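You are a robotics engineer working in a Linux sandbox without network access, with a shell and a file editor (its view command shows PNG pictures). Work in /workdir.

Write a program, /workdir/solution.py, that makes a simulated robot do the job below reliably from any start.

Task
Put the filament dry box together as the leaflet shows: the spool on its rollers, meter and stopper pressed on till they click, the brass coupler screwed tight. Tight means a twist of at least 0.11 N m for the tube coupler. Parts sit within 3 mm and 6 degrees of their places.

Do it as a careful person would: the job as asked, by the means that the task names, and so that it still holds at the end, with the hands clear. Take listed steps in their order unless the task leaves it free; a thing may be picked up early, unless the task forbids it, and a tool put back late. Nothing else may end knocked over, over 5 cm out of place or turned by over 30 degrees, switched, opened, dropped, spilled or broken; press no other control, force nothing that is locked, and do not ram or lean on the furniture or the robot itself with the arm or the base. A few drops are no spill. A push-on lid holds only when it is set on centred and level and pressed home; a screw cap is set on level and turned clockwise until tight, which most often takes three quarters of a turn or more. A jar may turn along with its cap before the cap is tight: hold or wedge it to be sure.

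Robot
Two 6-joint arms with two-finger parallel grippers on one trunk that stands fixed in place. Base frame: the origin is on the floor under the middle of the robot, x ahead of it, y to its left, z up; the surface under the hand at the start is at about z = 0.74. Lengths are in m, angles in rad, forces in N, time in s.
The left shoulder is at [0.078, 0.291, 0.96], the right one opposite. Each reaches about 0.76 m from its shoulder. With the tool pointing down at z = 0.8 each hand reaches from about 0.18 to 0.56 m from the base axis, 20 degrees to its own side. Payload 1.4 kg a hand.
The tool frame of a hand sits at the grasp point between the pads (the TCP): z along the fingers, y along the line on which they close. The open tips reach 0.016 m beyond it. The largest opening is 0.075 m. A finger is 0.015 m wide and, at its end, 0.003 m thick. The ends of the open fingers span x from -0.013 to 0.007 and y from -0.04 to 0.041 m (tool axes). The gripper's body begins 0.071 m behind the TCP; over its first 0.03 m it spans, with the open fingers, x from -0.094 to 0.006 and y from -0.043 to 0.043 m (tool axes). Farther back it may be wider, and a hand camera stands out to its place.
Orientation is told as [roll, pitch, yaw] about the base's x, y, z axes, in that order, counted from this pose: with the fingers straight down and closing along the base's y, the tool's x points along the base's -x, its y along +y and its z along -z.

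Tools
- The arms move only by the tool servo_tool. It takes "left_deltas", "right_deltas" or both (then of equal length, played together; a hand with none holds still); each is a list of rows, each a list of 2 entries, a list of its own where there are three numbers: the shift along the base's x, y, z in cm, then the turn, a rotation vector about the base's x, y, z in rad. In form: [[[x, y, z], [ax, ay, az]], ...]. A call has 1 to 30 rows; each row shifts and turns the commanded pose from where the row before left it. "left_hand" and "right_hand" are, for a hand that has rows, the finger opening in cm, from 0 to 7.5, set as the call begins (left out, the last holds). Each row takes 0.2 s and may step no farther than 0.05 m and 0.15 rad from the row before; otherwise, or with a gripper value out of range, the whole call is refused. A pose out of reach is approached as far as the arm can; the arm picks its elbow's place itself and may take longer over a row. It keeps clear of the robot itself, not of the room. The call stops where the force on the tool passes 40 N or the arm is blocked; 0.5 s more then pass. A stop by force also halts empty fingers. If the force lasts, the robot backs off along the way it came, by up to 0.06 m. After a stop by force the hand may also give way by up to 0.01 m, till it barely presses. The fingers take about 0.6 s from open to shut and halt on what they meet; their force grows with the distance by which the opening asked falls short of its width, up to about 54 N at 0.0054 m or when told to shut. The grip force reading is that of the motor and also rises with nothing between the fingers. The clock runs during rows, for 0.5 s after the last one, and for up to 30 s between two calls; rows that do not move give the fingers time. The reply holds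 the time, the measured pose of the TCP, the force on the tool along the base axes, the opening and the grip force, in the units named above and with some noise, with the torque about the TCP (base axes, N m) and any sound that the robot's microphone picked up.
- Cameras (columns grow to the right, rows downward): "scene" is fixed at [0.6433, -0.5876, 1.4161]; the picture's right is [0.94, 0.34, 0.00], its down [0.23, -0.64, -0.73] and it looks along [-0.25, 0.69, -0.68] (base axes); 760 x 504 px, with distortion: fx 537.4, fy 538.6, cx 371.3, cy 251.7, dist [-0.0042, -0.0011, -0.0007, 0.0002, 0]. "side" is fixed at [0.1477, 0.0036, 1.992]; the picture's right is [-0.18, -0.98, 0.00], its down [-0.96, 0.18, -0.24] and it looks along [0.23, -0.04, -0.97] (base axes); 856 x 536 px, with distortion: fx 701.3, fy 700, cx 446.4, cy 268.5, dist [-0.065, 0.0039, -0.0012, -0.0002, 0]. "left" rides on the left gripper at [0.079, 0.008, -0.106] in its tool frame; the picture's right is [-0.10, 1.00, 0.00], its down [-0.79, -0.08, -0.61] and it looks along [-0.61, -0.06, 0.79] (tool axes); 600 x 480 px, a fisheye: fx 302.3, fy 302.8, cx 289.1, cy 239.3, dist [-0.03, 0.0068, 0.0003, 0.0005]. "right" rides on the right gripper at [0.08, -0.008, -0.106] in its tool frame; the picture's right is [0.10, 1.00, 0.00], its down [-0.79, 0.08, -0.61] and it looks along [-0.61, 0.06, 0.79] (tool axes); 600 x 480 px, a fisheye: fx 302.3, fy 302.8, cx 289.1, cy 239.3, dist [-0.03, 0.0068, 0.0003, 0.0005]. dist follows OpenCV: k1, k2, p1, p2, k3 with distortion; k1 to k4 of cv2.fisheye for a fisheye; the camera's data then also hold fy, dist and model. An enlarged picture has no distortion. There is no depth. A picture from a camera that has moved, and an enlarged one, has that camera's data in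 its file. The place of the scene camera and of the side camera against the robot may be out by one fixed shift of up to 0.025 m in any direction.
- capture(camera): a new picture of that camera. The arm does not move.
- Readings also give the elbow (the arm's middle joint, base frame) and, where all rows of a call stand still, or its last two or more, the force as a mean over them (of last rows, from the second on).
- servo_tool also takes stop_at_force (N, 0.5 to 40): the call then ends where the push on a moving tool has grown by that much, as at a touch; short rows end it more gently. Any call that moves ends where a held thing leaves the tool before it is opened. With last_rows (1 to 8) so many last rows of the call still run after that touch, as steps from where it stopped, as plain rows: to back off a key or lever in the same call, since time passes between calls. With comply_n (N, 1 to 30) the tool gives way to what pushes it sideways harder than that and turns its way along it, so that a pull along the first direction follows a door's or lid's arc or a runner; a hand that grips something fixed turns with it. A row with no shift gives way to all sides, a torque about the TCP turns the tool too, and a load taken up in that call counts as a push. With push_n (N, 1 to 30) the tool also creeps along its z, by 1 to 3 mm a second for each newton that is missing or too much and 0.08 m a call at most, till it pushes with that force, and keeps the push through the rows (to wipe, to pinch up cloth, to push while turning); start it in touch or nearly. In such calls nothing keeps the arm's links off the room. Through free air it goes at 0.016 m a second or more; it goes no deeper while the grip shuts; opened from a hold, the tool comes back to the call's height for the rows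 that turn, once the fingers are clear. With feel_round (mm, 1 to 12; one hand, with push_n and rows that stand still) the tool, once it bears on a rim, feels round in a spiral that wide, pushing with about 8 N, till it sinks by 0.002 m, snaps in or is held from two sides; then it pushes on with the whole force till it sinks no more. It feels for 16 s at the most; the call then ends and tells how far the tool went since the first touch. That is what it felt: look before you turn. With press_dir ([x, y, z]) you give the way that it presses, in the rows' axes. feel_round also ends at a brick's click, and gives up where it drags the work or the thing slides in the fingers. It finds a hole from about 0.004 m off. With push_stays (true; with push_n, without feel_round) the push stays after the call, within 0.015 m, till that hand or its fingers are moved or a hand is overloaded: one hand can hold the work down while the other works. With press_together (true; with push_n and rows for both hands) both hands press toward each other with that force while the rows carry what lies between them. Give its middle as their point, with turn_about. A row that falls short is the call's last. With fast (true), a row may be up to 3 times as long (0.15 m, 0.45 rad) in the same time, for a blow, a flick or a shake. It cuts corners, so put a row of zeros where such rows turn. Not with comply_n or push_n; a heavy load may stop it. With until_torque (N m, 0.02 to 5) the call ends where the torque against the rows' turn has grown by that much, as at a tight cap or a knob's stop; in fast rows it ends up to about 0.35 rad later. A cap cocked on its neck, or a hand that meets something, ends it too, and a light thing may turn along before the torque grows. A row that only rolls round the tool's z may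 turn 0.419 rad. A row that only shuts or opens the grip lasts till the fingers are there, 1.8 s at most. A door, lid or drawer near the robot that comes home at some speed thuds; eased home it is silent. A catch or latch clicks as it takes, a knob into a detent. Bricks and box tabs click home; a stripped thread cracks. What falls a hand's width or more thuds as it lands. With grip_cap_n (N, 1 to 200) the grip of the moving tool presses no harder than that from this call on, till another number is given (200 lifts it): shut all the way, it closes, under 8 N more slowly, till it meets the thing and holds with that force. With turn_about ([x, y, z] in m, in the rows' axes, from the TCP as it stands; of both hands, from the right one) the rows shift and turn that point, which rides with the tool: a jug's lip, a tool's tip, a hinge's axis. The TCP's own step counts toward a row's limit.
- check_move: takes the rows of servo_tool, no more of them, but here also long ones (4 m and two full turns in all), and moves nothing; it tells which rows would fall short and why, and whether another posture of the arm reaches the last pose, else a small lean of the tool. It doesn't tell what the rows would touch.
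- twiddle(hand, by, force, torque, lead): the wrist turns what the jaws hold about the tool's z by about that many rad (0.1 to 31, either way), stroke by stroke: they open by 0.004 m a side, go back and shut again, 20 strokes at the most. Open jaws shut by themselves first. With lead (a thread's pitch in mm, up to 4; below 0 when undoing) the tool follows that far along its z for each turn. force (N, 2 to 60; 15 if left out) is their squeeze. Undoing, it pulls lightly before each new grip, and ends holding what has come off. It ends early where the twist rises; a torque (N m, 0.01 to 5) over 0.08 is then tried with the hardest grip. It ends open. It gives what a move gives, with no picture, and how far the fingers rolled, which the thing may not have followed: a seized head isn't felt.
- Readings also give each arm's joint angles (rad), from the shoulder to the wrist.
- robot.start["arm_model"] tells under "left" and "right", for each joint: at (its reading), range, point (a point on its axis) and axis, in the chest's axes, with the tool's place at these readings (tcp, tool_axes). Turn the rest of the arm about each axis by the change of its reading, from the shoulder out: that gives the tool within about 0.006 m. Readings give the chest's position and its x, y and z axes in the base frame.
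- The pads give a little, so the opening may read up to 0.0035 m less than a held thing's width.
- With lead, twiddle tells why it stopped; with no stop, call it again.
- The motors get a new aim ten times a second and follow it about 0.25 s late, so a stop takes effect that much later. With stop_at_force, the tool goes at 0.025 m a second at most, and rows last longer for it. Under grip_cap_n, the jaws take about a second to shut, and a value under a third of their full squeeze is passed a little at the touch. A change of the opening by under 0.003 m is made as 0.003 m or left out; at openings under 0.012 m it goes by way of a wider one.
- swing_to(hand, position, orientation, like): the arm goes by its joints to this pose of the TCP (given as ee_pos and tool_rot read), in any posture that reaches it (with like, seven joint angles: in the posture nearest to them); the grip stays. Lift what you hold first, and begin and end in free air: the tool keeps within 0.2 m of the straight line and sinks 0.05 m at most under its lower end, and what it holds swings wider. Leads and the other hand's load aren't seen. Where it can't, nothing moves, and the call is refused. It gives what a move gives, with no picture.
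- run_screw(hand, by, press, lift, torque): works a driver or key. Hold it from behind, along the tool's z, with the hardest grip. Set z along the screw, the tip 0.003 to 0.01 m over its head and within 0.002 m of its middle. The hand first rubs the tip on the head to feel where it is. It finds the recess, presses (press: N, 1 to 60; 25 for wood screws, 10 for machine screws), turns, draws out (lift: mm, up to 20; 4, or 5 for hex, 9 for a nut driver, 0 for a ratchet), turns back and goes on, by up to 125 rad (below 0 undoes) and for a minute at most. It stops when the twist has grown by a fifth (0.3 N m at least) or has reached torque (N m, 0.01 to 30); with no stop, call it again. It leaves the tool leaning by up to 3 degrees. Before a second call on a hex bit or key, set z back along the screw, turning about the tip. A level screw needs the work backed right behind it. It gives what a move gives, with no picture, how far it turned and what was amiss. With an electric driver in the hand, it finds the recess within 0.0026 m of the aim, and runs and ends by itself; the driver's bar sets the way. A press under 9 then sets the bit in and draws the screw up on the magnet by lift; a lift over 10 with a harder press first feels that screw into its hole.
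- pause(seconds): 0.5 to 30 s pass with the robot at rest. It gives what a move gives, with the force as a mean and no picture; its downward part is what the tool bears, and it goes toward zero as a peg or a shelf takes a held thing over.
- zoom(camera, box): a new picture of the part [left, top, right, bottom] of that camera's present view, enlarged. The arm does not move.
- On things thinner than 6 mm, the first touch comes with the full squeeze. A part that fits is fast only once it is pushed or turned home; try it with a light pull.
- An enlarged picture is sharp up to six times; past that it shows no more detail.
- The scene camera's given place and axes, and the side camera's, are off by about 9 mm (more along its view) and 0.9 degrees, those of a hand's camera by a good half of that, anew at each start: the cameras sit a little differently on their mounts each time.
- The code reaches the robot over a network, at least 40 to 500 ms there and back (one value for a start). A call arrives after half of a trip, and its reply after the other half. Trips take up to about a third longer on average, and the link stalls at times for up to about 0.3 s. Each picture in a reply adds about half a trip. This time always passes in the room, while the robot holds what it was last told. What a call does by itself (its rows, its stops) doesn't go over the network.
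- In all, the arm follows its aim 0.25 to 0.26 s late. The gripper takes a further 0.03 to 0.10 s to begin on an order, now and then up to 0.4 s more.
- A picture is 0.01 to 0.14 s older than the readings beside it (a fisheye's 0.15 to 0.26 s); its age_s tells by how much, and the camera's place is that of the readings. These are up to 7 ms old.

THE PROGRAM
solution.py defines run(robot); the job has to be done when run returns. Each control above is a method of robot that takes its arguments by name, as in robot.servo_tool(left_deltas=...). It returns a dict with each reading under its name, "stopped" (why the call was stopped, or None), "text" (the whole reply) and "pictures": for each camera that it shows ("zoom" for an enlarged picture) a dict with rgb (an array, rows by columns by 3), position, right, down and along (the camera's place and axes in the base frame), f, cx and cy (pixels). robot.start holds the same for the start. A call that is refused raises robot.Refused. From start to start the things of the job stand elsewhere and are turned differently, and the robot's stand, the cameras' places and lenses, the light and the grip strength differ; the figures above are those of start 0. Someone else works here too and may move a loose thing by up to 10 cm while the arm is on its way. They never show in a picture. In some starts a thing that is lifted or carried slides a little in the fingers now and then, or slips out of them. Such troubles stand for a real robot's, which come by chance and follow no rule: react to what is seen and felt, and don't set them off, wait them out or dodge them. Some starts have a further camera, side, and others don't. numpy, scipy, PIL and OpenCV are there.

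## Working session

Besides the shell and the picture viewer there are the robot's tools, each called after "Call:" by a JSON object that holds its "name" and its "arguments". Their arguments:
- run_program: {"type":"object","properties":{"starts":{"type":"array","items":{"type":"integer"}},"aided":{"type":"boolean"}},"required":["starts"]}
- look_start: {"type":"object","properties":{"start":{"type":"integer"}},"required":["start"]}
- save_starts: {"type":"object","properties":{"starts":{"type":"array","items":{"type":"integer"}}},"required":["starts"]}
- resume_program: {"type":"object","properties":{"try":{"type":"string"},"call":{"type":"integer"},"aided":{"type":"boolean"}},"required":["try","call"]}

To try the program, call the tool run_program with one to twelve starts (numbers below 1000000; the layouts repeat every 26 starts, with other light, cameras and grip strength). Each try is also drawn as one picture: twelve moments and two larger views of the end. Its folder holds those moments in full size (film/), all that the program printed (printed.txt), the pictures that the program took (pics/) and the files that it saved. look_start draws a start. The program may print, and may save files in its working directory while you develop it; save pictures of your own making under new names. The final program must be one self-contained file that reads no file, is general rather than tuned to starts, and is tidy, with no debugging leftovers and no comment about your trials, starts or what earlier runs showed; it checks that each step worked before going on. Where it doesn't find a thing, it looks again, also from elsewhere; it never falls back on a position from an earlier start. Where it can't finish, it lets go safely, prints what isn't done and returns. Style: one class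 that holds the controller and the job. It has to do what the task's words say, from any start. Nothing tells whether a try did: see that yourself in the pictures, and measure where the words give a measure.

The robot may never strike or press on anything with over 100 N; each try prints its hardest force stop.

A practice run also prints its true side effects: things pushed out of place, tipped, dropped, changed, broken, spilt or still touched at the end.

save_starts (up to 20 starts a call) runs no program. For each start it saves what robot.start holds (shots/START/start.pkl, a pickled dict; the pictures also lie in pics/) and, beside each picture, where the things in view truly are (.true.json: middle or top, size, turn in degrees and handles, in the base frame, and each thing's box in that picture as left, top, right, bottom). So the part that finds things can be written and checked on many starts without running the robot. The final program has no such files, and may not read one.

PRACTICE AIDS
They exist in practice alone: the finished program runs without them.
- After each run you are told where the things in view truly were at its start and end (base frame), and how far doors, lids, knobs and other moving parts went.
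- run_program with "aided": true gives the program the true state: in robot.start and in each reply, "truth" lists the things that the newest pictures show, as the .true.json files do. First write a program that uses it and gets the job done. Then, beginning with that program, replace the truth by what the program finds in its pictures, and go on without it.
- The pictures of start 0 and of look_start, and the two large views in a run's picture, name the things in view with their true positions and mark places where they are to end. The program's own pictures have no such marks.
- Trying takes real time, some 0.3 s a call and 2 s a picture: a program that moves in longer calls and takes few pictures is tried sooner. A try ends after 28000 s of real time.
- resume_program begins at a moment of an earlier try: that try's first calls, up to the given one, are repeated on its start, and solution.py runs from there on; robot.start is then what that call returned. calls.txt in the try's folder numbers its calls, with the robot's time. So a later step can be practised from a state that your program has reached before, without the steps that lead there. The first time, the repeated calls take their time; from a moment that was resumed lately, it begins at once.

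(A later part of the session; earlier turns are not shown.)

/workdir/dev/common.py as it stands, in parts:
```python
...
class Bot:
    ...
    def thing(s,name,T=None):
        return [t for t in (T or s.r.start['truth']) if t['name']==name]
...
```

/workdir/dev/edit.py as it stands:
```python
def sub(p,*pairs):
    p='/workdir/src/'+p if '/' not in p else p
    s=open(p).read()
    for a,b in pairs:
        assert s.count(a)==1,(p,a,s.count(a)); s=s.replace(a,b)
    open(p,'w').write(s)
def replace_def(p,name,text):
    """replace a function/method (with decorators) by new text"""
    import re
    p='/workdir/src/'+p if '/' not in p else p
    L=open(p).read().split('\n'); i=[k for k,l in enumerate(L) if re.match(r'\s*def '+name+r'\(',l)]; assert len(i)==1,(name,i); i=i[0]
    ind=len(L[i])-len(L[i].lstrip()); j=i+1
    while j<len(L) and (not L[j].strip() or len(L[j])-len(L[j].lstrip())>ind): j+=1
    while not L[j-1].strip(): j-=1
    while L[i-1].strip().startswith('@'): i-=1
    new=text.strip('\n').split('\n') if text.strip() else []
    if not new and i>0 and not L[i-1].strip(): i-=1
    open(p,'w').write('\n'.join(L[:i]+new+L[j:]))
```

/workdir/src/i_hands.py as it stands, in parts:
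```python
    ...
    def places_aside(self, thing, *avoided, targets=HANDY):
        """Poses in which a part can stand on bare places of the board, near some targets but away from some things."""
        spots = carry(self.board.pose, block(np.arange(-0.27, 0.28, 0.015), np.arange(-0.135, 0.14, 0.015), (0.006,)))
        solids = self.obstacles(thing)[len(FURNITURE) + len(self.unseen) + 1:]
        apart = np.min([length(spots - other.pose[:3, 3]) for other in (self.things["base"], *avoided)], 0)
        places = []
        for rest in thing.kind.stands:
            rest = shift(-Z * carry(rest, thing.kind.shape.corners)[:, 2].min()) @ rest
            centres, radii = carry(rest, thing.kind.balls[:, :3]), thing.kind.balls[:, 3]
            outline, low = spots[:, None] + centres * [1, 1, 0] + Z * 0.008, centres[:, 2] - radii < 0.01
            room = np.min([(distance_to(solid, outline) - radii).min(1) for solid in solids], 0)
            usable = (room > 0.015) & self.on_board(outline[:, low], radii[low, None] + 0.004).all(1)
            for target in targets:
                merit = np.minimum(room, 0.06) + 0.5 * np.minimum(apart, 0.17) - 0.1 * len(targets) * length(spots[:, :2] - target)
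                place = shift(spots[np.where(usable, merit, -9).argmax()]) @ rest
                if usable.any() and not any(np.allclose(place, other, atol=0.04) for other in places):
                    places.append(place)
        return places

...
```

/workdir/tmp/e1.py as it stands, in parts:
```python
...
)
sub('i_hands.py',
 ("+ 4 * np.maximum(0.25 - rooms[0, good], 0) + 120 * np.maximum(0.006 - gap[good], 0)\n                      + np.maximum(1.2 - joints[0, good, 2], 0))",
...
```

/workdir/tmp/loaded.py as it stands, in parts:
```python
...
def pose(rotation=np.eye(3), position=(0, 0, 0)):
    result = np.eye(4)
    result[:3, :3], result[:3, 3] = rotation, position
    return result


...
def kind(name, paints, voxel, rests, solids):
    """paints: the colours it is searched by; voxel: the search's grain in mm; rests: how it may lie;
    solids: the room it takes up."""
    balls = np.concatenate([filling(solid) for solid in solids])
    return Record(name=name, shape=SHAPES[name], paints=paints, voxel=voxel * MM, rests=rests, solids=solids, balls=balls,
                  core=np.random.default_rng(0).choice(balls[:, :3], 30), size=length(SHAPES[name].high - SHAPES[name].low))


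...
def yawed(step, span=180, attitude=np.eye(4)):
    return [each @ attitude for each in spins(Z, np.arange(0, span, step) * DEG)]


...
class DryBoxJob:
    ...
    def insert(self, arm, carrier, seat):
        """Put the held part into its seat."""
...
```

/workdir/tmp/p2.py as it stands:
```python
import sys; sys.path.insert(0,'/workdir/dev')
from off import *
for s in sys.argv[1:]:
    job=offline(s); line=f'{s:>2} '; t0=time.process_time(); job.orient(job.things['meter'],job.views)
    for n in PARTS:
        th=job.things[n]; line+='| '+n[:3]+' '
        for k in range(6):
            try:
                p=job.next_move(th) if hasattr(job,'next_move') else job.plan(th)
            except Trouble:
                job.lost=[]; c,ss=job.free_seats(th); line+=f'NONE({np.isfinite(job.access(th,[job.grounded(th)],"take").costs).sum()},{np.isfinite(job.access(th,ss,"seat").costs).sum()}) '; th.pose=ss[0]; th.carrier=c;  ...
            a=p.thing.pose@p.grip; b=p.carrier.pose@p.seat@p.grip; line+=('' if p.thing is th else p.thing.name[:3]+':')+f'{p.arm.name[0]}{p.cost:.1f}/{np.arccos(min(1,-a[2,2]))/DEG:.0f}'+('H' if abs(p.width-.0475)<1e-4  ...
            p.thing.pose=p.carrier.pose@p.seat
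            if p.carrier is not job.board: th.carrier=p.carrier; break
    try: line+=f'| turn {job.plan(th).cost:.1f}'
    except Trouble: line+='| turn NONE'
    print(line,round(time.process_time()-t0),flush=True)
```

```bash
cd /workdir && python3 - <<'EOF'
import sys; sys.path.insert(0,'/workdir/dev')
from edit import *
sub('i_hands.py',
 ('''        places = []
        for rest in thing.kind.stands:
''','''        places, nearly_upright = [], thing.pose[2, 2] > np.cos(18 * DEG)
        as_it_lies = yawed(45, 360, pose(thing.pose[:3, :3])) if nearly_upright and targets is ALL_OVER else []
        for rest in thing.kind.stands + as_it_lies:
'''))
EOF
python3 tmp/p2.py 19; grep -A12 "humidity" shots/19/pics/000_scene.true.json | tr -d ' \n' | cut -c1-300
```

```text
19 | rol r0.8/12 | rol r0.1/1 | car r0.1/10 | car r1.8/39 | spo r0.0/2 | hoo l1.0/35 | sto l0.3/11 | met r2.8/27 r0.4/23 | cou l0.5/2 | turn 2.7 48
{"time_s":0.0,"things":[{"name":"rollerbase","centre":[0.385,-0.014,0.76],"size":[0.204,0.096,0.029],"yaw":-76.0,"tilt":0,"foot_top_z":[0.746,0.775],"box":[302,253,451,361]},{"name":"spoolroller","centre":[0.284,-0.216,0.759],"size":[0.021,0.073,0.021],"yaw":-90.0,"tilt":4,"foot_top_z":[0.748,0.771]
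```

Call:
{"name": "run_program", "arguments": {"starts": [11,15,17,18,19,20,24], "aided": true}}

```text
start 11: the program ran to its end; ended at 1143 s after 547 calls; force stops 0; side effects: none; picture: runs/029_start11/film.png
truly, at the start (base frame, m): roller base middle [0.536, 0.006, 0.76], turned -85.0 degrees; spool roller middle [0.469, -0.174, 0.756], turned -164.0 degrees; desiccant cartridge middle [0.335, -0.005, 0.775], turned 146.0 degrees; spool roller middle [0.551, -0.318, 0.75], turned -119.0 degrees; desiccant cartridge middle [0.284, 0.133, 0.751], turned 44.0 degrees; sample spool middle [0.537, -0.19, 0.809], turned -91.0 degrees; clear hood middle [0.492, 0.217, 0.829], turned -1.0 degrees; humidity meter middle [0.301, -0.083, 0.752], turned 133.0 degrees; outlet stopper middle [0.296, -0.181, 0.748], turned -84.0 degrees; tube coupler middle [0.377, 0.293, 0.755], turned -80.0 degrees; roller rest middle [0.381, -0.181, 0.752], turned -91.0 degrees; dry box kit board middle [0.462, 0.012, 0.743], turned -91.0 degrees; spool cradle middle [0.537, -0.19, 0.753], turned -91.0 degrees; folded blue t-shirt middle [0.455, 0.445, 0.771], turned -89.0 degrees; folded blue t-shirt middle [0.465, 0.449, 0.75], turned -91.0 degrees
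truly, at the end (base frame, m): roller base middle [0.541, 0.006, 0.76], turned -85.0 degrees; spool roller middle [0.544, -0.03, 0.768], turned -85.0 degrees; desiccant cartridge middle [0.535, 0.084, 0.783], turned -86.0 degrees; spool roller middle [0.538, 0.042, 0.768], turned -85.0 degrees; desiccant cartridge middle [0.549, -0.071, 0.783], turned -85.0 degrees; sample spool middle [0.543, 0.006, 0.825], turned -85.0 degrees; clear hood middle [0.541, 0.006, 0.837], turned 95.0 degrees; humidity meter middle [0.301, -0.083, 0.752], turned 133.0 degrees; outlet stopper middle [0.384, -0.061, 0.754], turned -153.0 degrees; tube coupler middle [0.378, 0.293, 0.755], turned -80.0 degrees; folded blue t-shirt middle [0.455, 0.445, 0.771], turned -89.0 degrees; blue t-shirt middle [0.488, -0.499, 0.777], its own corners (two of the hem, then the upper outer ends) [[0.464, -0.528, 0.745], [0.475, -0.469, 0.745], [0.458, -0.41, 0.745], [0.534, -0.545, 0.745]], the middle of its top edge [0.502, -0.472, 0.804], 19% lying open; shirt basket middle [0.48, -0.49, 0.77], turned -90.0 degrees; folded blue t-shirt middle [0.465, 0.449, 0.75], turned -91.0 degrees; roller rest middle [0.382, -0.181, 0.752], turned -91.0 degrees

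start 15: the program ran to its end; ended at 1232 s after 685 calls; force stops 0; side effects: none; picture: runs/029_start15/film.png
truly, at the start (base frame, m): roller base middle [0.44, 0.0, 0.76], turned -90.0 degrees; spool roller middle [0.441, -0.323, 0.75], turned -63.0 degrees; desiccant cartridge middle [0.534, 0.032, 0.775], turned -9.0 degrees; spool roller middle [0.351, -0.333, 0.75], turned 102.0 degrees; desiccant cartridge middle [0.343, -0.105, 0.775], turned 134.0 degrees; sample spool middle [0.49, -0.2, 0.809], turned -90.0 degrees; clear hood middle [0.478, 0.206, 0.829], turned -6.0 degrees; humidity meter middle [0.246, 0.175, 0.752], turned -99.0 degrees; outlet stopper middle [0.267, 0.098, 0.754], turned 20.0 degrees; tube coupler middle [0.391, 0.294, 0.752], turned -23.0 degrees; roller rest middle [0.334, -0.195, 0.752], turned -90.0 degrees; dry box kit board middle [0.41, 0.0, 0.743], turned -90.0 degrees; spool cradle middle [0.49, -0.2, 0.753], turned -90.0 degrees; folded blue t-shirt middle [0.405, 0.445, 0.771], turned -89.0 degrees; folded blue t-shirt middle [0.415, 0.449, 0.75], turned -91.0 degrees; dry box leaflet middle [0.718, 0.007, 0.873], turned -92.0 degrees
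truly, at the end (base frame, m): roller base middle [0.426, 0.004, 0.76], turned -103.0 degrees; spool roller middle [0.434, 0.04, 0.768], turned -103.0 degrees; desiccant cartridge middle [0.445, 0.08, 0.783], turned -104.0 degrees; spool roller middle [0.417, -0.031, 0.768], turned 77.0 degrees; desiccant cartridge middle [0.408, -0.072, 0.783], turned 77.0 degrees; sample spool middle [0.426, 0.004, 0.825], turned -103.0 degrees; clear hood middle [0.426, 0.004, 0.837], turned 76.0 degrees; humidity meter middle [0.411, -0.056, 0.905], turned 77.0 degrees; outlet stopper middle [0.458, 0.044, 0.905], turned 128.0 degrees; tube coupler middle [0.429, 0.082, 0.906], turned -68.0 degrees; folded blue t-shirt middle [0.405, 0.445, 0.771], turned -89.0 degrees; blue t-shirt middle [0.438, -0.499, 0.777], its own corners (two of the hem, then the upper outer ends) [[0.414, -0.528, 0.745], [0.425, -0.469, 0.745], [0.408, -0.41, 0.745], [0.484, -0.545, 0.745]], the middle of its top edge [0.452, -0.472, 0.804], 19% lying open; folded blue t-shirt middle [0.415, 0.449, 0.75], turned -91.0 degrees; shirt basket middle [0.43, -0.49, 0.77], turned -90.0 degrees; roller rest middle [0.334, -0.195, 0.752], turned -90.0 degrees; spool cradle middle [0.491, -0.2, 0.753], turned -90.0 degrees

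start 17: the program ran to its end; ended at 1261 s after 633 calls; force stops 0; side effects: none; picture: runs/029_start17/film.png
truly, at the start (base frame, m): roller base middle [0.446, -0.18, 0.76], turned -88.0 degrees; spool roller middle [0.422, -0.342, 0.756], turned 164.0 degrees; desiccant cartridge middle [0.25, -0.246, 0.772], turned -54.0 degrees; spool roller middle [0.376, -0.48, 0.753], turned 15.0 degrees; desiccant cartridge middle [0.538, -0.094, 0.775], turned -155.0 degrees; sample spool middle [0.504, -0.378, 0.809], turned -88.0 degrees; clear hood middle [0.433, 0.025, 0.829], turned 2.0 degrees; humidity meter middle [0.254, 0.059, 0.753], turned -87.0 degrees; outlet stopper middle [0.273, -0.125, 0.754], turned -75.0 degrees; tube coupler middle [0.505, -0.043, 0.755], turned 76.0 degrees; roller rest middle [0.348, -0.378, 0.752], turned -88.0 degrees; dry box kit board middle [0.416, -0.181, 0.743], turned -88.0 degrees; spool cradle middle [0.504, -0.378, 0.753], turned -88.0 degrees; folded blue t-shirt middle [0.405, 0.295, 0.771], turned -89.0 degrees; folded blue t-shirt middle [0.415, 0.3, 0.75], turned -91.0 degrees
truly, at the end (base frame, m): roller base middle [0.447, -0.18, 0.76], turned -91.0 degrees; spool roller middle [0.447, -0.216, 0.768], turned -91.0 degrees; desiccant cartridge middle [0.448, -0.101, 0.783], turned -91.0 degrees; spool roller middle [0.447, -0.143, 0.768], turned 89.0 degrees; desiccant cartridge middle [0.445, -0.258, 0.783], turned 90.0 degrees; sample spool middle [0.445, -0.18, 0.825], turned 89.0 degrees; clear hood middle [0.447, -0.18, 0.837], turned -91.0 degrees; humidity meter middle [0.448, -0.118, 0.905], turned -90.0 degrees; outlet stopper middle [0.424, -0.225, 0.905],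 turned -80.0 degrees; tube coupler middle [0.461, -0.256, 0.906], turned -107.0 degrees; roller rest middle [0.347, -0.378, 0.752], turned -88.0 degrees; blue t-shirt middle [0.438, -0.649, 0.777], its own corners (two of the hem, then the upper outer ends) [[0.414, -0.678, 0.745], [0.425, -0.619, 0.745], [0.408, -0.56, 0.745], [0.484, -0.695, 0.745]], the middle of its top edge [0.452, -0.622, 0.804], 19% lying open; shirt basket middle [0.43, -0.64, 0.77], turned -90.0 degrees; folded blue t-shirt middle [0.405, 0.295, 0.771], turned -89.0 degrees; folded blue t-shirt middle [0.415, 0.3, 0.75], turned -91.0 degrees; spool cradle middle [0.503, -0.377, 0.753], turned -88.0 degrees

start 18: the program ran to its end; ended at 1165 s after 666 calls; force stops 0; side effects: none; picture: runs/029_start18/film.png
truly, at the start (base frame, m): roller base middle [0.402, 0.027, 0.76], turned 175.0 degrees; spool roller middle [0.351, -0.209, 0.756], turned -4.0 degrees; desiccant cartridge middle [0.261, -0.117, 0.775], turned 136.0 degrees; spool roller middle [0.235, -0.319, 0.754], turned -3.0 degrees; desiccant cartridge middle [0.246, 0.076, 0.775], turned 35.0 degrees; sample spool middle [0.423, -0.366, 0.8], turned 85.0 degrees; clear hood middle [0.376, 0.171, 0.829], turned -2.0 degrees; humidity meter middle [0.222, 0.158, 0.754], turned 165.0 degrees; outlet stopper middle [0.433, 0.237, 0.754], turned -61.0 degrees; tube coupler middle [0.222, 0.231, 0.755], turned 73.0 degrees; dry box kit board middle [0.345, -0.034, 0.743], turned -92.0 degrees; roller rest middle [0.264, -0.226, 0.752], turned -92.0 degrees; spool cradle middle [0.42, -0.236, 0.753], turned -92.0 degrees; folded blue t-shirt middle [0.355, 0.395, 0.771], turned -89.0 degrees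; folded blue t-shirt middle [0.365, 0.399, 0.75], turned -91.0 degrees; dry box leaflet middle [0.678, -0.029, 0.873], turned -82.0 degrees
truly, at the end (base frame, m): roller base middle [0.413, 0.06, 0.76], turned 145.0 degrees; spool roller middle [0.383, 0.081, 0.768], turned -35.0 degrees; desiccant cartridge middle [0.348, 0.103, 0.783], turned -34.0 degrees; spool roller middle [0.443, 0.038, 0.768], turned -35.0 degrees; desiccant cartridge middle [0.476, 0.015, 0.783], turned -34.0 degrees; sample spool middle [0.413, 0.059, 0.825], turned 145.0 degrees; clear hood middle [0.413, 0.06, 0.837], turned -35.0 degrees; humidity meter middle [0.362, 0.095, 0.905], turned -34.0 degrees; outlet stopper middle [0.438, 0.015, 0.905], turned 134.0 degrees; tube coupler middle [0.485, 0.029, 0.906], turned 161.0 degrees; folded blue t-shirt middle [0.355, 0.395, 0.771], turned -89.0 degrees; blue t-shirt middle [0.388, -0.553, 0.776], its own corners (two of the hem, then the upper outer ends) [[0.364, -0.581, 0.745], [0.375, -0.522, 0.745], [0.359, -0.463, 0.745], [0.433, -0.598, 0.745]], the middle of its top edge [0.402, -0.526, 0.804], 19% lying open; shirt basket middle [0.38, -0.543, 0.77], turned -91.0 degrees; folded blue t-shirt middle [0.365, 0.399, 0.75], turned -91.0 degrees; roller rest middle [0.264, -0.227, 0.752], turned -92.0 degrees; spool cradle middle [0.42, -0.236, 0.753], turned -92.0 degrees

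start 19: the program ran to its end; ended at 1852 s after 1196 calls; force stops 0; side effects: none; picture: runs/029_start19/film.png
truly, at the start (base frame, m): roller base middle [0.385, -0.014, 0.76], turned -76.0 degrees; spool roller middle [0.284, -0.216, 0.759], turned -90.0 degrees; desiccant cartridge middle [0.5, 0.052, 0.775], turned 99.0 degrees; spool roller middle [0.284, -0.276, 0.759], turned -90.0 degrees; desiccant cartridge middle [0.483, -0.123, 0.775], turned -1.0 degrees; sample spool middle [0.366, -0.37, 0.8], turned -90.0 degrees; clear hood middle [0.385, 0.155, 0.829], turned 0.0 degrees; humidity meter middle [0.205, -0.308, 0.753], turned 30.0 degrees; outlet stopper middle [0.366, 0.233, 0.754], turned -3.0 degrees; tube coupler middle [0.314, 0.242, 0.753], turned 152.0 degrees; folded blue t-shirt middle [0.355, 0.395, 0.771], turned -89.0 degrees; folded blue t-shirt middle [0.365, 0.399, 0.75], turned -91.0 degrees; dry box kit board middle [0.36, -0.05, 0.743], turned -90.0 degrees; roller rest middle [0.284, -0.245, 0.752], turned -90.0 degrees; spool cradle middle [0.44, -0.25, 0.753], turned -90.0 degrees; dry box leaflet middle [0.683, 0.0, 0.873], turned -85.0 degrees
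truly, at the end (base frame, m): roller base middle [0.383, 0.0, 0.76], turned -76.0 degrees; spool roller middle [0.391, -0.035, 0.768], turned -76.0 degrees; desiccant cartridge middle [0.364, 0.076, 0.783], turned 103.0 degrees; spool roller middle [0.375, 0.036, 0.768], turned -76.0 degrees; desiccant cartridge middle [0.402, -0.075, 0.783], turned 103.0 degrees; sample spool middle [0.382, 0.0, 0.825], turned 104.0 degrees; clear hood middle [0.382, 0.0, 0.837], turned 104.0 degrees; humidity meter middle [0.202, -0.308, 0.752], turned 30.0 degrees; outlet stopper middle [0.481, 0.074, 0.754], turned -112.0 degrees; tube coupler middle [0.314, 0.243, 0.752], turned 153.0 degrees; folded blue t-shirt middle [0.355, 0.395, 0.771], turned -89.0 degrees; blue t-shirt middle [0.388, -0.554, 0.776], its own corners (two of the hem, then the upper outer ends) [[0.364, -0.583, 0.745], [0.374, -0.524, 0.745], [0.358, -0.465, 0.745], [0.434, -0.599, 0.745]], the middle of its top edge [0.402, -0.527, 0.803], 19% lying open; shirt basket middle [0.38, -0.545, 0.77], turned -90.0 degrees; folded blue t-shirt middle [0.365, 0.399, 0.75], turned -91.0 degrees; roller rest middle [0.285, -0.247, 0.752], turned -90.0 degrees; spool cradle middle [0.441, -0.25, 0.753], turned -90.0 degrees

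start 20: the program ran to its end; ended at 1066 s after 635 calls; force stops 0; side effects: none; picture: runs/029_start20/film.png
truly, at the start (base frame, m): roller base middle [0.48, -0.106, 0.76], turned -92.0 degrees; spool roller middle [0.369, -0.269, 0.759], turned -92.0 degrees; desiccant cartridge middle [0.35, 0.109, 0.775], turned -103.0 degrees; spool roller middle [0.354, -0.333, 0.758], turned 1.0 degrees; desiccant cartridge middle [0.362, -0.065, 0.775], turned 97.0 degrees; sample spool middle [0.511, -0.415, 0.802], turned 126.0 degrees; clear hood middle [0.512, 0.091, 0.829], turned 3.0 degrees; humidity meter middle [0.591, -0.175, 0.754], turned 176.0 degrees; outlet stopper middle [0.282, 0.002, 0.748], turned -91.0 degrees; tube coupler middle [0.323, 0.037, 0.755], turned 88.0 degrees; roller rest middle [0.368, -0.298, 0.752], turned -92.0 degrees; dry box kit board middle [0.45, -0.106, 0.743], turned -92.0 degrees; folded blue t-shirt middle [0.455, 0.345, 0.771], turned -89.0 degrees; blue t-shirt middle [0.488, -0.602, 0.776], its own corners (two of the hem, then the upper outer ends) [[0.464, -0.63, 0.745], [0.475, -0.571, 0.745], [0.459, -0.512, 0.745], [0.534, -0.647, 0.745]], the middle of its top edge [0.502, -0.576, 0.804], 19% lying open; shirt basket middle [0.48, -0.591, 0.77], turned -90.0 degrees; folded blue t-shirt middle [0.465, 0.349, 0.75], turned -91.0 degrees
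truly, at the end (base frame, m): roller base middle [0.532, -0.113, 0.76], turned -77.0 degrees; spool roller middle [0.525, -0.077, 0.768], turned -77.0 degrees; desiccant cartridge middle [0.516, -0.037, 0.783], turned 102.0 degrees; spool roller middle [0.54, -0.149, 0.768], turned -77.0 degrees; desiccant cartridge middle [0.55, -0.189, 0.783], turned 102.0 degrees; sample spool middle [0.531, -0.113, 0.825], turned -77.0 degrees; clear hood middle [0.533, -0.114, 0.837], turned -77.0 degrees; humidity meter middle [0.616, -0.169, 0.751], turned 180.0 degrees; outlet stopper middle [0.509, -0.164, 0.905], turned 173.0 degrees; tube coupler middle [0.324, 0.037, 0.755], turned 88.0 degrees; blue t-shirt middle [0.488, -0.602, 0.776], its own corners (two of the hem, then the upper outer ends) [[0.464, -0.63, 0.745], [0.475, -0.571, 0.745], [0.459, -0.512, 0.745], [0.534, -0.647, 0.745]], the middle of its top edge [0.502, -0.576, 0.804], 19% lying open; roller rest middle [0.368, -0.298, 0.752], turned -93.0 degrees; folded blue t-shirt middle [0.455, 0.345, 0.771], turned -89.0 degrees; shirt basket middle [0.48, -0.592, 0.77], turned -90.0 degrees; folded blue t-shirt middle [0.465, 0.349, 0.75], turned -91.0 degrees; spool cradle middle [0.527, -0.291, 0.753], turned -96.0 degrees

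start 24: the program ran to its end; ended at 2165 s after 940 calls; force stops 0; side effects: none; picture: runs/029_start24/film.png
truly, at the start (base frame, m): roller base middle [0.486, -0.096, 0.76], turned -89.0 degrees; spool roller middle [0.349, -0.379, 0.754], turned -11.0 degrees; desiccant cartridge middle [0.583, -0.195, 0.775], turned -86.0 degrees; spool roller middle [0.456, -0.325, 0.756], turned 98.0 degrees; desiccant cartridge middle [0.378, -0.149, 0.775], turned 7.0 degrees; sample spool middle [0.538, -0.295, 0.809], turned -89.0 degrees; clear hood middle [0.515, 0.112, 0.829], turned 160.0 degrees; humidity meter middle [0.594, -0.077, 0.754], turned -95.0 degrees; outlet stopper middle [0.361, 0.102, 0.754], turned -73.0 degrees; tube coupler middle [0.293, 0.119, 0.752], turned 135.0 degrees; roller rest middle [0.382, -0.292, 0.752], turned -89.0 degrees; dry box kit board middle [0.456, -0.096, 0.743], turned -89.0 degrees; spool cradle middle [0.538, -0.295, 0.753], turned -89.0 degrees; folded blue t-shirt middle [0.455, 0.345, 0.771], turned -89.0 degrees; folded blue t-shirt middle [0.465, 0.349, 0.75], turned -91.0 degrees
truly, at the end (base frame, m): roller base middle [0.481, -0.098, 0.76], turned -86.0 degrees; spool roller middle [0.478, -0.062, 0.768], turned -85.0 degrees; desiccant cartridge middle [0.476, -0.021, 0.783], turned -86.0 degrees; spool roller middle [0.483, -0.134, 0.768], turned 94.0 degrees; desiccant cartridge middle [0.487, -0.176, 0.783], turned -86.0 degrees; sample spool middle [0.608, -0.072, 0.771], turned 78.0 degrees; clear hood middle [0.614, -0.084, 0.79], turned 94.0 degrees; humidity meter middle [0.686, -0.141, 0.783], turned 94.0 degrees; outlet stopper middle [0.676, -0.033, 0.761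], turned 108.0 degrees; tube coupler middle [0.682, -0.003, 0.799], turned -93.0 degrees; folded blue t-shirt middle [0.455, 0.345, 0.771], turned -89.0 degrees; blue t-shirt middle [0.488, -0.599, 0.777], its own corners (two of the hem, then the upper outer ends) [[0.464, -0.628, 0.745], [0.475, -0.569, 0.745], [0.458, -0.51, 0.745], [0.534, -0.645, 0.745]], the middle of its top edge [0.502, -0.572, 0.804], 19% lying open; shirt basket middle [0.48, -0.59, 0.77], turned -90.0 degrees; folded blue t-shirt middle [0.465, 0.349, 0.75], turned -91.0 degrees; roller rest middle [0.382, -0.292, 0.752], turned -89.0 degrees; spool cradle middle [0.538, -0.295, 0.753], turned -89.0 degrees
```

```bash
cd /workdir; cat > dev/sum.sh <<'EOF'
#!/bin/bash
# summary of a run: dev/sum.sh 029 [starts]
r=$1; shift; for d in ${@:-$(ls -d runs/${r}_start* | sed 's/.*start//')}; do echo "== $d"; grep -E "TAKE|PRESS|Trying|FIND|INSPECT|Giving|Not done|MOVED|Traceback|Error|put together" runs/${r}_start$d/log.txt | sed -E 's/^\[([0-9]+) [0-9]+s\] +/\1 /; s/ cost ([0-9.]+)( width [0-9]+)? tilt / \1\//; s/TAKE //; s/ to (base|hood)//; s/ left/ L/; s/ right/ R/; s/Trying again: /!! /; s/ from \[\[.*//; s/INSPECT .*,.*/INSP*/; s/cartridge /car/; s/roller /rol/' | cut -c1-90 | uniq -c | sed -E 's/^ +1 //; s/^ +([0-9]+) /\1x /' | paste -sd'|' | cut -c1-${W:-1500}; done
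EOF
chmod +x dev/sum.sh; dev/sum.sh 029
```

```text
== 11
40 rol1 R 1.31/41|71 rol2 R 1.01/30|98 car1 L 0.25/21|140 car2 L 7.19/3 to board|160 car2 R 3.90/50 to board|181 car2 R 0.50/20|218 INSP*|227 spool R 0.81/6|264 INSP*|271 hood L 1.82/50|315 INSPECT ['hood']|318 stopper L 1.03/30|!! the stopper was missed by the fingers.|331 FIND stopper [ 294.5 -170.7  752.5]|341 stopper L 1.43/27|!! the stopper was missed by the fingers.|355 FIND stopper [ 288.6 -167.3  752.6]|365 stopper L 0.77/27|!! the stopper was missed by the fingers.|379 FIND stopper [ 289.3 -167.5  752.7]|389 stopper L 0.80/29|!! the stopper was missed by the fingers.|401 FIND stopper [ 294.2 -170.1  752.3]|411 stopper L 1.13/30|!! the stopper was missed by the fingers.|427 FIND stopper [ 289.  -167.9  752.6]|437 stopper L 1.30/32|!! the stopper was missed by the fingers.|450 FIND stopper [ 294.5 -170.7  752.2]|460 stopper L 0.81/29|!! the stopper was missed by the fingers.|473 FIND stopper [ 291.7 -168.1  752.3]|483 stopper L 1.35/31|!! the stopper was missed by the fingers.|494 FIND stopper [ 294.8 -170.4  752.6]|504 stopper L 1.07/32|!! the stopper was missed by the fingers.|517 FIND stopper [ 295.1 -171.   752.4]|527 stopper R 3.30/2 to board|Giving up: the stopper could not be fitted.|Not done: stopper, meter, coupler.
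== 15
37 rol1 R 0.45/5|69 spool R 0.20/0 to board|!! the spool did not stay where it was put.|87 FIND spool [266.4 -26.6 806.7]|95 rol2 R 0.20/11|124 car1 R 0.06/10|168 car2 R 1.17/40|227 INSP*|233 spool L 0.13/9|276 INSP*|284 hood L 0.85/35|350 stopper L 0.64/24|383 PRESS stopper L 6.03/15|398 meter R 0.79/7|429 PRESS meter R 5.23/15|445 coupler L 0.46/3|510 coupler L 2.97/19|535 coupler L 2.99/9|555 coupler L 2.99/20|578 coupler L 2.99/10|600 coupler L 2.99/20|624 coupler L 2.97/10|!! no clear way for the L arm.|624 coupler L 2.97/10|646 MOVED base to [429.   4. 760.]|646 MOVED hood to [429.   4. 837.]|655 INSP*|663 FIND hood [437.2  -1.8 754.7]|674 INSPECT ['hood']|677 INSP*|The dry box is put together.
== 17
45 rol1 R 0.17/6|75 rol2 R 0.71/25|112 car1 R 0.40/19|163 INSPECT ['car1']|171 car2 R 0.37/16|244 INSP*|250 spool R 0.00/1|289 INSP*|294 hood R 0.49/24|336 stopper R 0.23/8|361 PRESS stopper R 3.54/5|374 meter R 2.28/3 to board|394 meter R 0.24/10|426 PRESS meter R 4.68/15|437 coupler R 0.65/11|438 MOVED coupler to [ 533. -109.  755.]|!! the coupler is not where it was.|439 FIND coupler [500.7 -49.4 754. ]|458 coupler R 1.30/10|496 coupler R 2.00/1|520 coupler R 2.33/10|541 coupler R 2.49/10|564 coupler R 2.70/10|588 coupler R 2.59/10|626 INSP*|The dry box is put together.
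== 18
38 rol1 R 0.14/9|77 rol2 R 0.59/17|108 car1 L 0.00/0|148 car2 L 0.90/10|207 INSP*|213 spool R 0.07/5|274 INSP*|281 hood L 0.73/30|324 stopper L 0.41/10|366 PRESS stopper L 6.69/15|381 meter L 0.22/1|413 PRESS meter L 3.81/5|427 coupler L 0.83/25|471 coupler L 4.33/30|490 coupler L 4.38/40|511 coupler L 4.59/37|531 coupler L 4.69/37|551 coupler L 4.50/30|572 coupler L 4.47/40|594 coupler L 4.56/30|613 coupler L 5.03/30|632 MOVED base to [407.  39. 760.]|632 MOVED hood to [407.  40. 837.]|634 MOVED base to [411.  54. 760.]|634 MOVED hood to [412.  55. 837.]|636 MOVED base to [413.  60. 760.]|641 INSP*|647 FIND hood [411.9  28.8 754.1]|656 INSPECT ['hood']|659 INSP*|The dry box is put together.
== 19
39 rol1 R 0.00/2|!! the rol1 slipped out of the fingers.|50 FIND rol1 [ 289.9 -214.1  788.8]|58 rol1 R 0.08/3|!! the rol1 slipped out of the fingers.|71 FIND rol1 [ 359.1 -145.7  801.6]|79 rol1 R 0.04/2|109 rol2 R 0.53/11|139 car1 R 0.06/9|!! the car1 slipped out of the fingers.|153 FIND car1 [ 486.8 -121.4  803.8]|161 car1 R 0.07/2|!! the car1 slipped out of the fingers.|177 FIND car1 [ 480.8 -128.7  803.1]|185 car1 R 0.00/2|223 INSPECT ['car1']|226 car2 R 1.81/40|!! the base doesn't take the car2.|375 FIND base [393.9  -5.3 745.5]|383 car2 R 1.64/41|!! the base doesn't take the car2.|485 FIND base [395.5  -1.1 745.6]|493 car2 L 0.22/11|541 MOVED base to [390. -10. 760.]|548 MOVED base to [386.   3. 760.]|!! the L hand met something.|560 car2 L 0.20/5|!! the base doesn't take the car2.|663 FIND base [392.7  -4.2 746.3]|673 car2 L 0.22/11|!! the base doesn't take the car2.|!! the L arm doesn't reach there.|767 FIND base [391.1   4.1 746.4]|775 car2 L 0.21/10|!! the L arm was stopped (out of reach).|821 car2 L 0.21/10|862 INSP*|868 spool R 0.01/4|911 INSP*|919 hood L 0.99/30|964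 INSPECT ['hood']|967 stopper L 3.09/14|!! the stopper can't be set down from this grasp.|!! the stopper slipped out of the fingers.|981 FIND stopper [364.9 180.4 785.2]|989 stopper L 0.24/9|!! the hood doesn't take the stopper.|1061 FIND hood [388.6   5.3 753.9]|1069 INSPECT ['hood']|1072 stopper L 0.24/7|!! the hood doesn't take the stopper.|1148 FIND hood [391.1   5.7 754.3]|1156 INSPECT ['hood']|115
== 20
40 rol1 R 0.87/11|79 rol2 R 0.14/7|113 car1 R 0.00/1|148 car2 R 2.29/8 to board|171 car2 R 0.24/20|211 INSP*|217 spool R 0.08/10|255 INSP*|260 hood R 2.10/49|306 stopper R 3.08/13|393 MOVED hood to [ 507. -104.  846.]|413 MOVED hood to [ 521. -110.  848.]|416 MOVED hood to [ 486. -109.  837.]|444 INSPECT ['stopper']|450 FIND hood [ 514.5 -113.3  767.2]|461 INSPECT ['hood']|469 stopper R 0.55/20|!! the stopper is not where it was.|473 FIND stopper [ 512.7 -157.6  914.2]|481 stopper R 0.26/7|!! the hood doesn't take the stopper.|554 FIND hood [ 476.5 -112.8  752.5]|562 INSPECT ['hood']|565 stopper R 0.22/8|588 MOVED hood to [ 493. -108.  837.]|594 MOVED base to [ 503. -101.  760.]|594 MOVED hood to [ 504. -101.  837.]|600 MOVED base to [ 508. -108.  760.]|600 MOVED hood to [ 509. -109.  837.]|606 MOVED base to [ 517. -114.  760.]|606 MOVED hood to [ 518. -115.  837.]|615 MOVED base to [ 532. -113.  760.]|615 MOVED hood to [ 533. -114.  837.]|615 MOVED meter to [ 616. -169.  751.]|623 MOVED hood to [ 526. -115.  841.]|624 MOVED hood to [ 533. -114.  837.]|!! the R hand met something.|6x !! the stopper can't be set down from this grasp.|Giving up: the stopper could not be fitted.|Not done: stopper, meter, coupler.
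== 24
42 meter R 1.15/29 to board|61 rol1 R 0.77/30|95 rol2 R 0.45/14|160 car1 R 0.06/10|195 car2 R 0.85/20|229 INSP*|235 spool R 0.26/4|268 INSP*|273 hood R 1.68/50|321 INSPECT ['hood']|329 stopper R 0.68/29|!! the hood doesn't take the stopper.|426 FIND hood [487.9 -89.6 752.4]|435 INSPECT ['hood']|438 stopper R 0.75/29|469 PRESS stopper R 7.46/25|483 meter R 0.41/19|514 PRESS meter R 5.41/15|527 coupler R 0.59/11|!! the R arm doesn't reach there.|584 MOVED hood to [ 486. -148.  860.]|!! the coupler slipped out of the fingers.|585 FIND coupler [ 421.  -128.5  988.2]|592 MOVED base to [ 500. -101.  760.]|592 MOVED hood to [ 514. -149.  860.]|592 MOVED coupler to [ 486. -105.  952.]|594 MOVED hood to [ 488. -155.  864.]|594 MOVED coupler to [ 446. -111.  950.]|603 MOVED base to [481. -98. 760.]|603 MOVED hood to [614. -84. 790.]|603 MOVED coupler to [682.  -3. 799.]|603 MOVED leaflet to [ 781. -112.  873.]|!! the coupler was not found.|628 FIND coupler [ 421.  -128.5  988.2]|!! the coupler was not found.|672 FIND coupler [ 421.  -128.5  988.2]|!! the coupler was not found.|720 FIND coupler [ 421.  -128.5  988.2]|!! the coupler was not found.|764 FIND coupler [ 421.  -128.5  988.2]|!! the coupler was not found.|808 FIND coupler [ 421.  -128.5  988.2]|!! the coupler was not found.|852 FIND coupler [ 421.  -128.5  988.2]|!! the coupler was not found.|896 FIND coupler [ 421.  -128.5  988.2]|!! the coupler was not found.|Giving up: the coupler could not be fitted.|Not done: coupler.
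```

```bash
cd /workdir; ls; wc -l src/*.py
```

```text
bak
dev
pics
runs
shots
solution.py
src
start0
states
tmp
   139 src/a_geometry.py
   239 src/b_fit.py
    82 src/c_models.py
   207 src/d_arms.py
   164 src/e_kinds.py
   154 src/f_search.py
   328 src/g_control.py
   190 src/h_survey.py
   304 src/i_hands.py
   248 src/j_job.py
  2055 total
```

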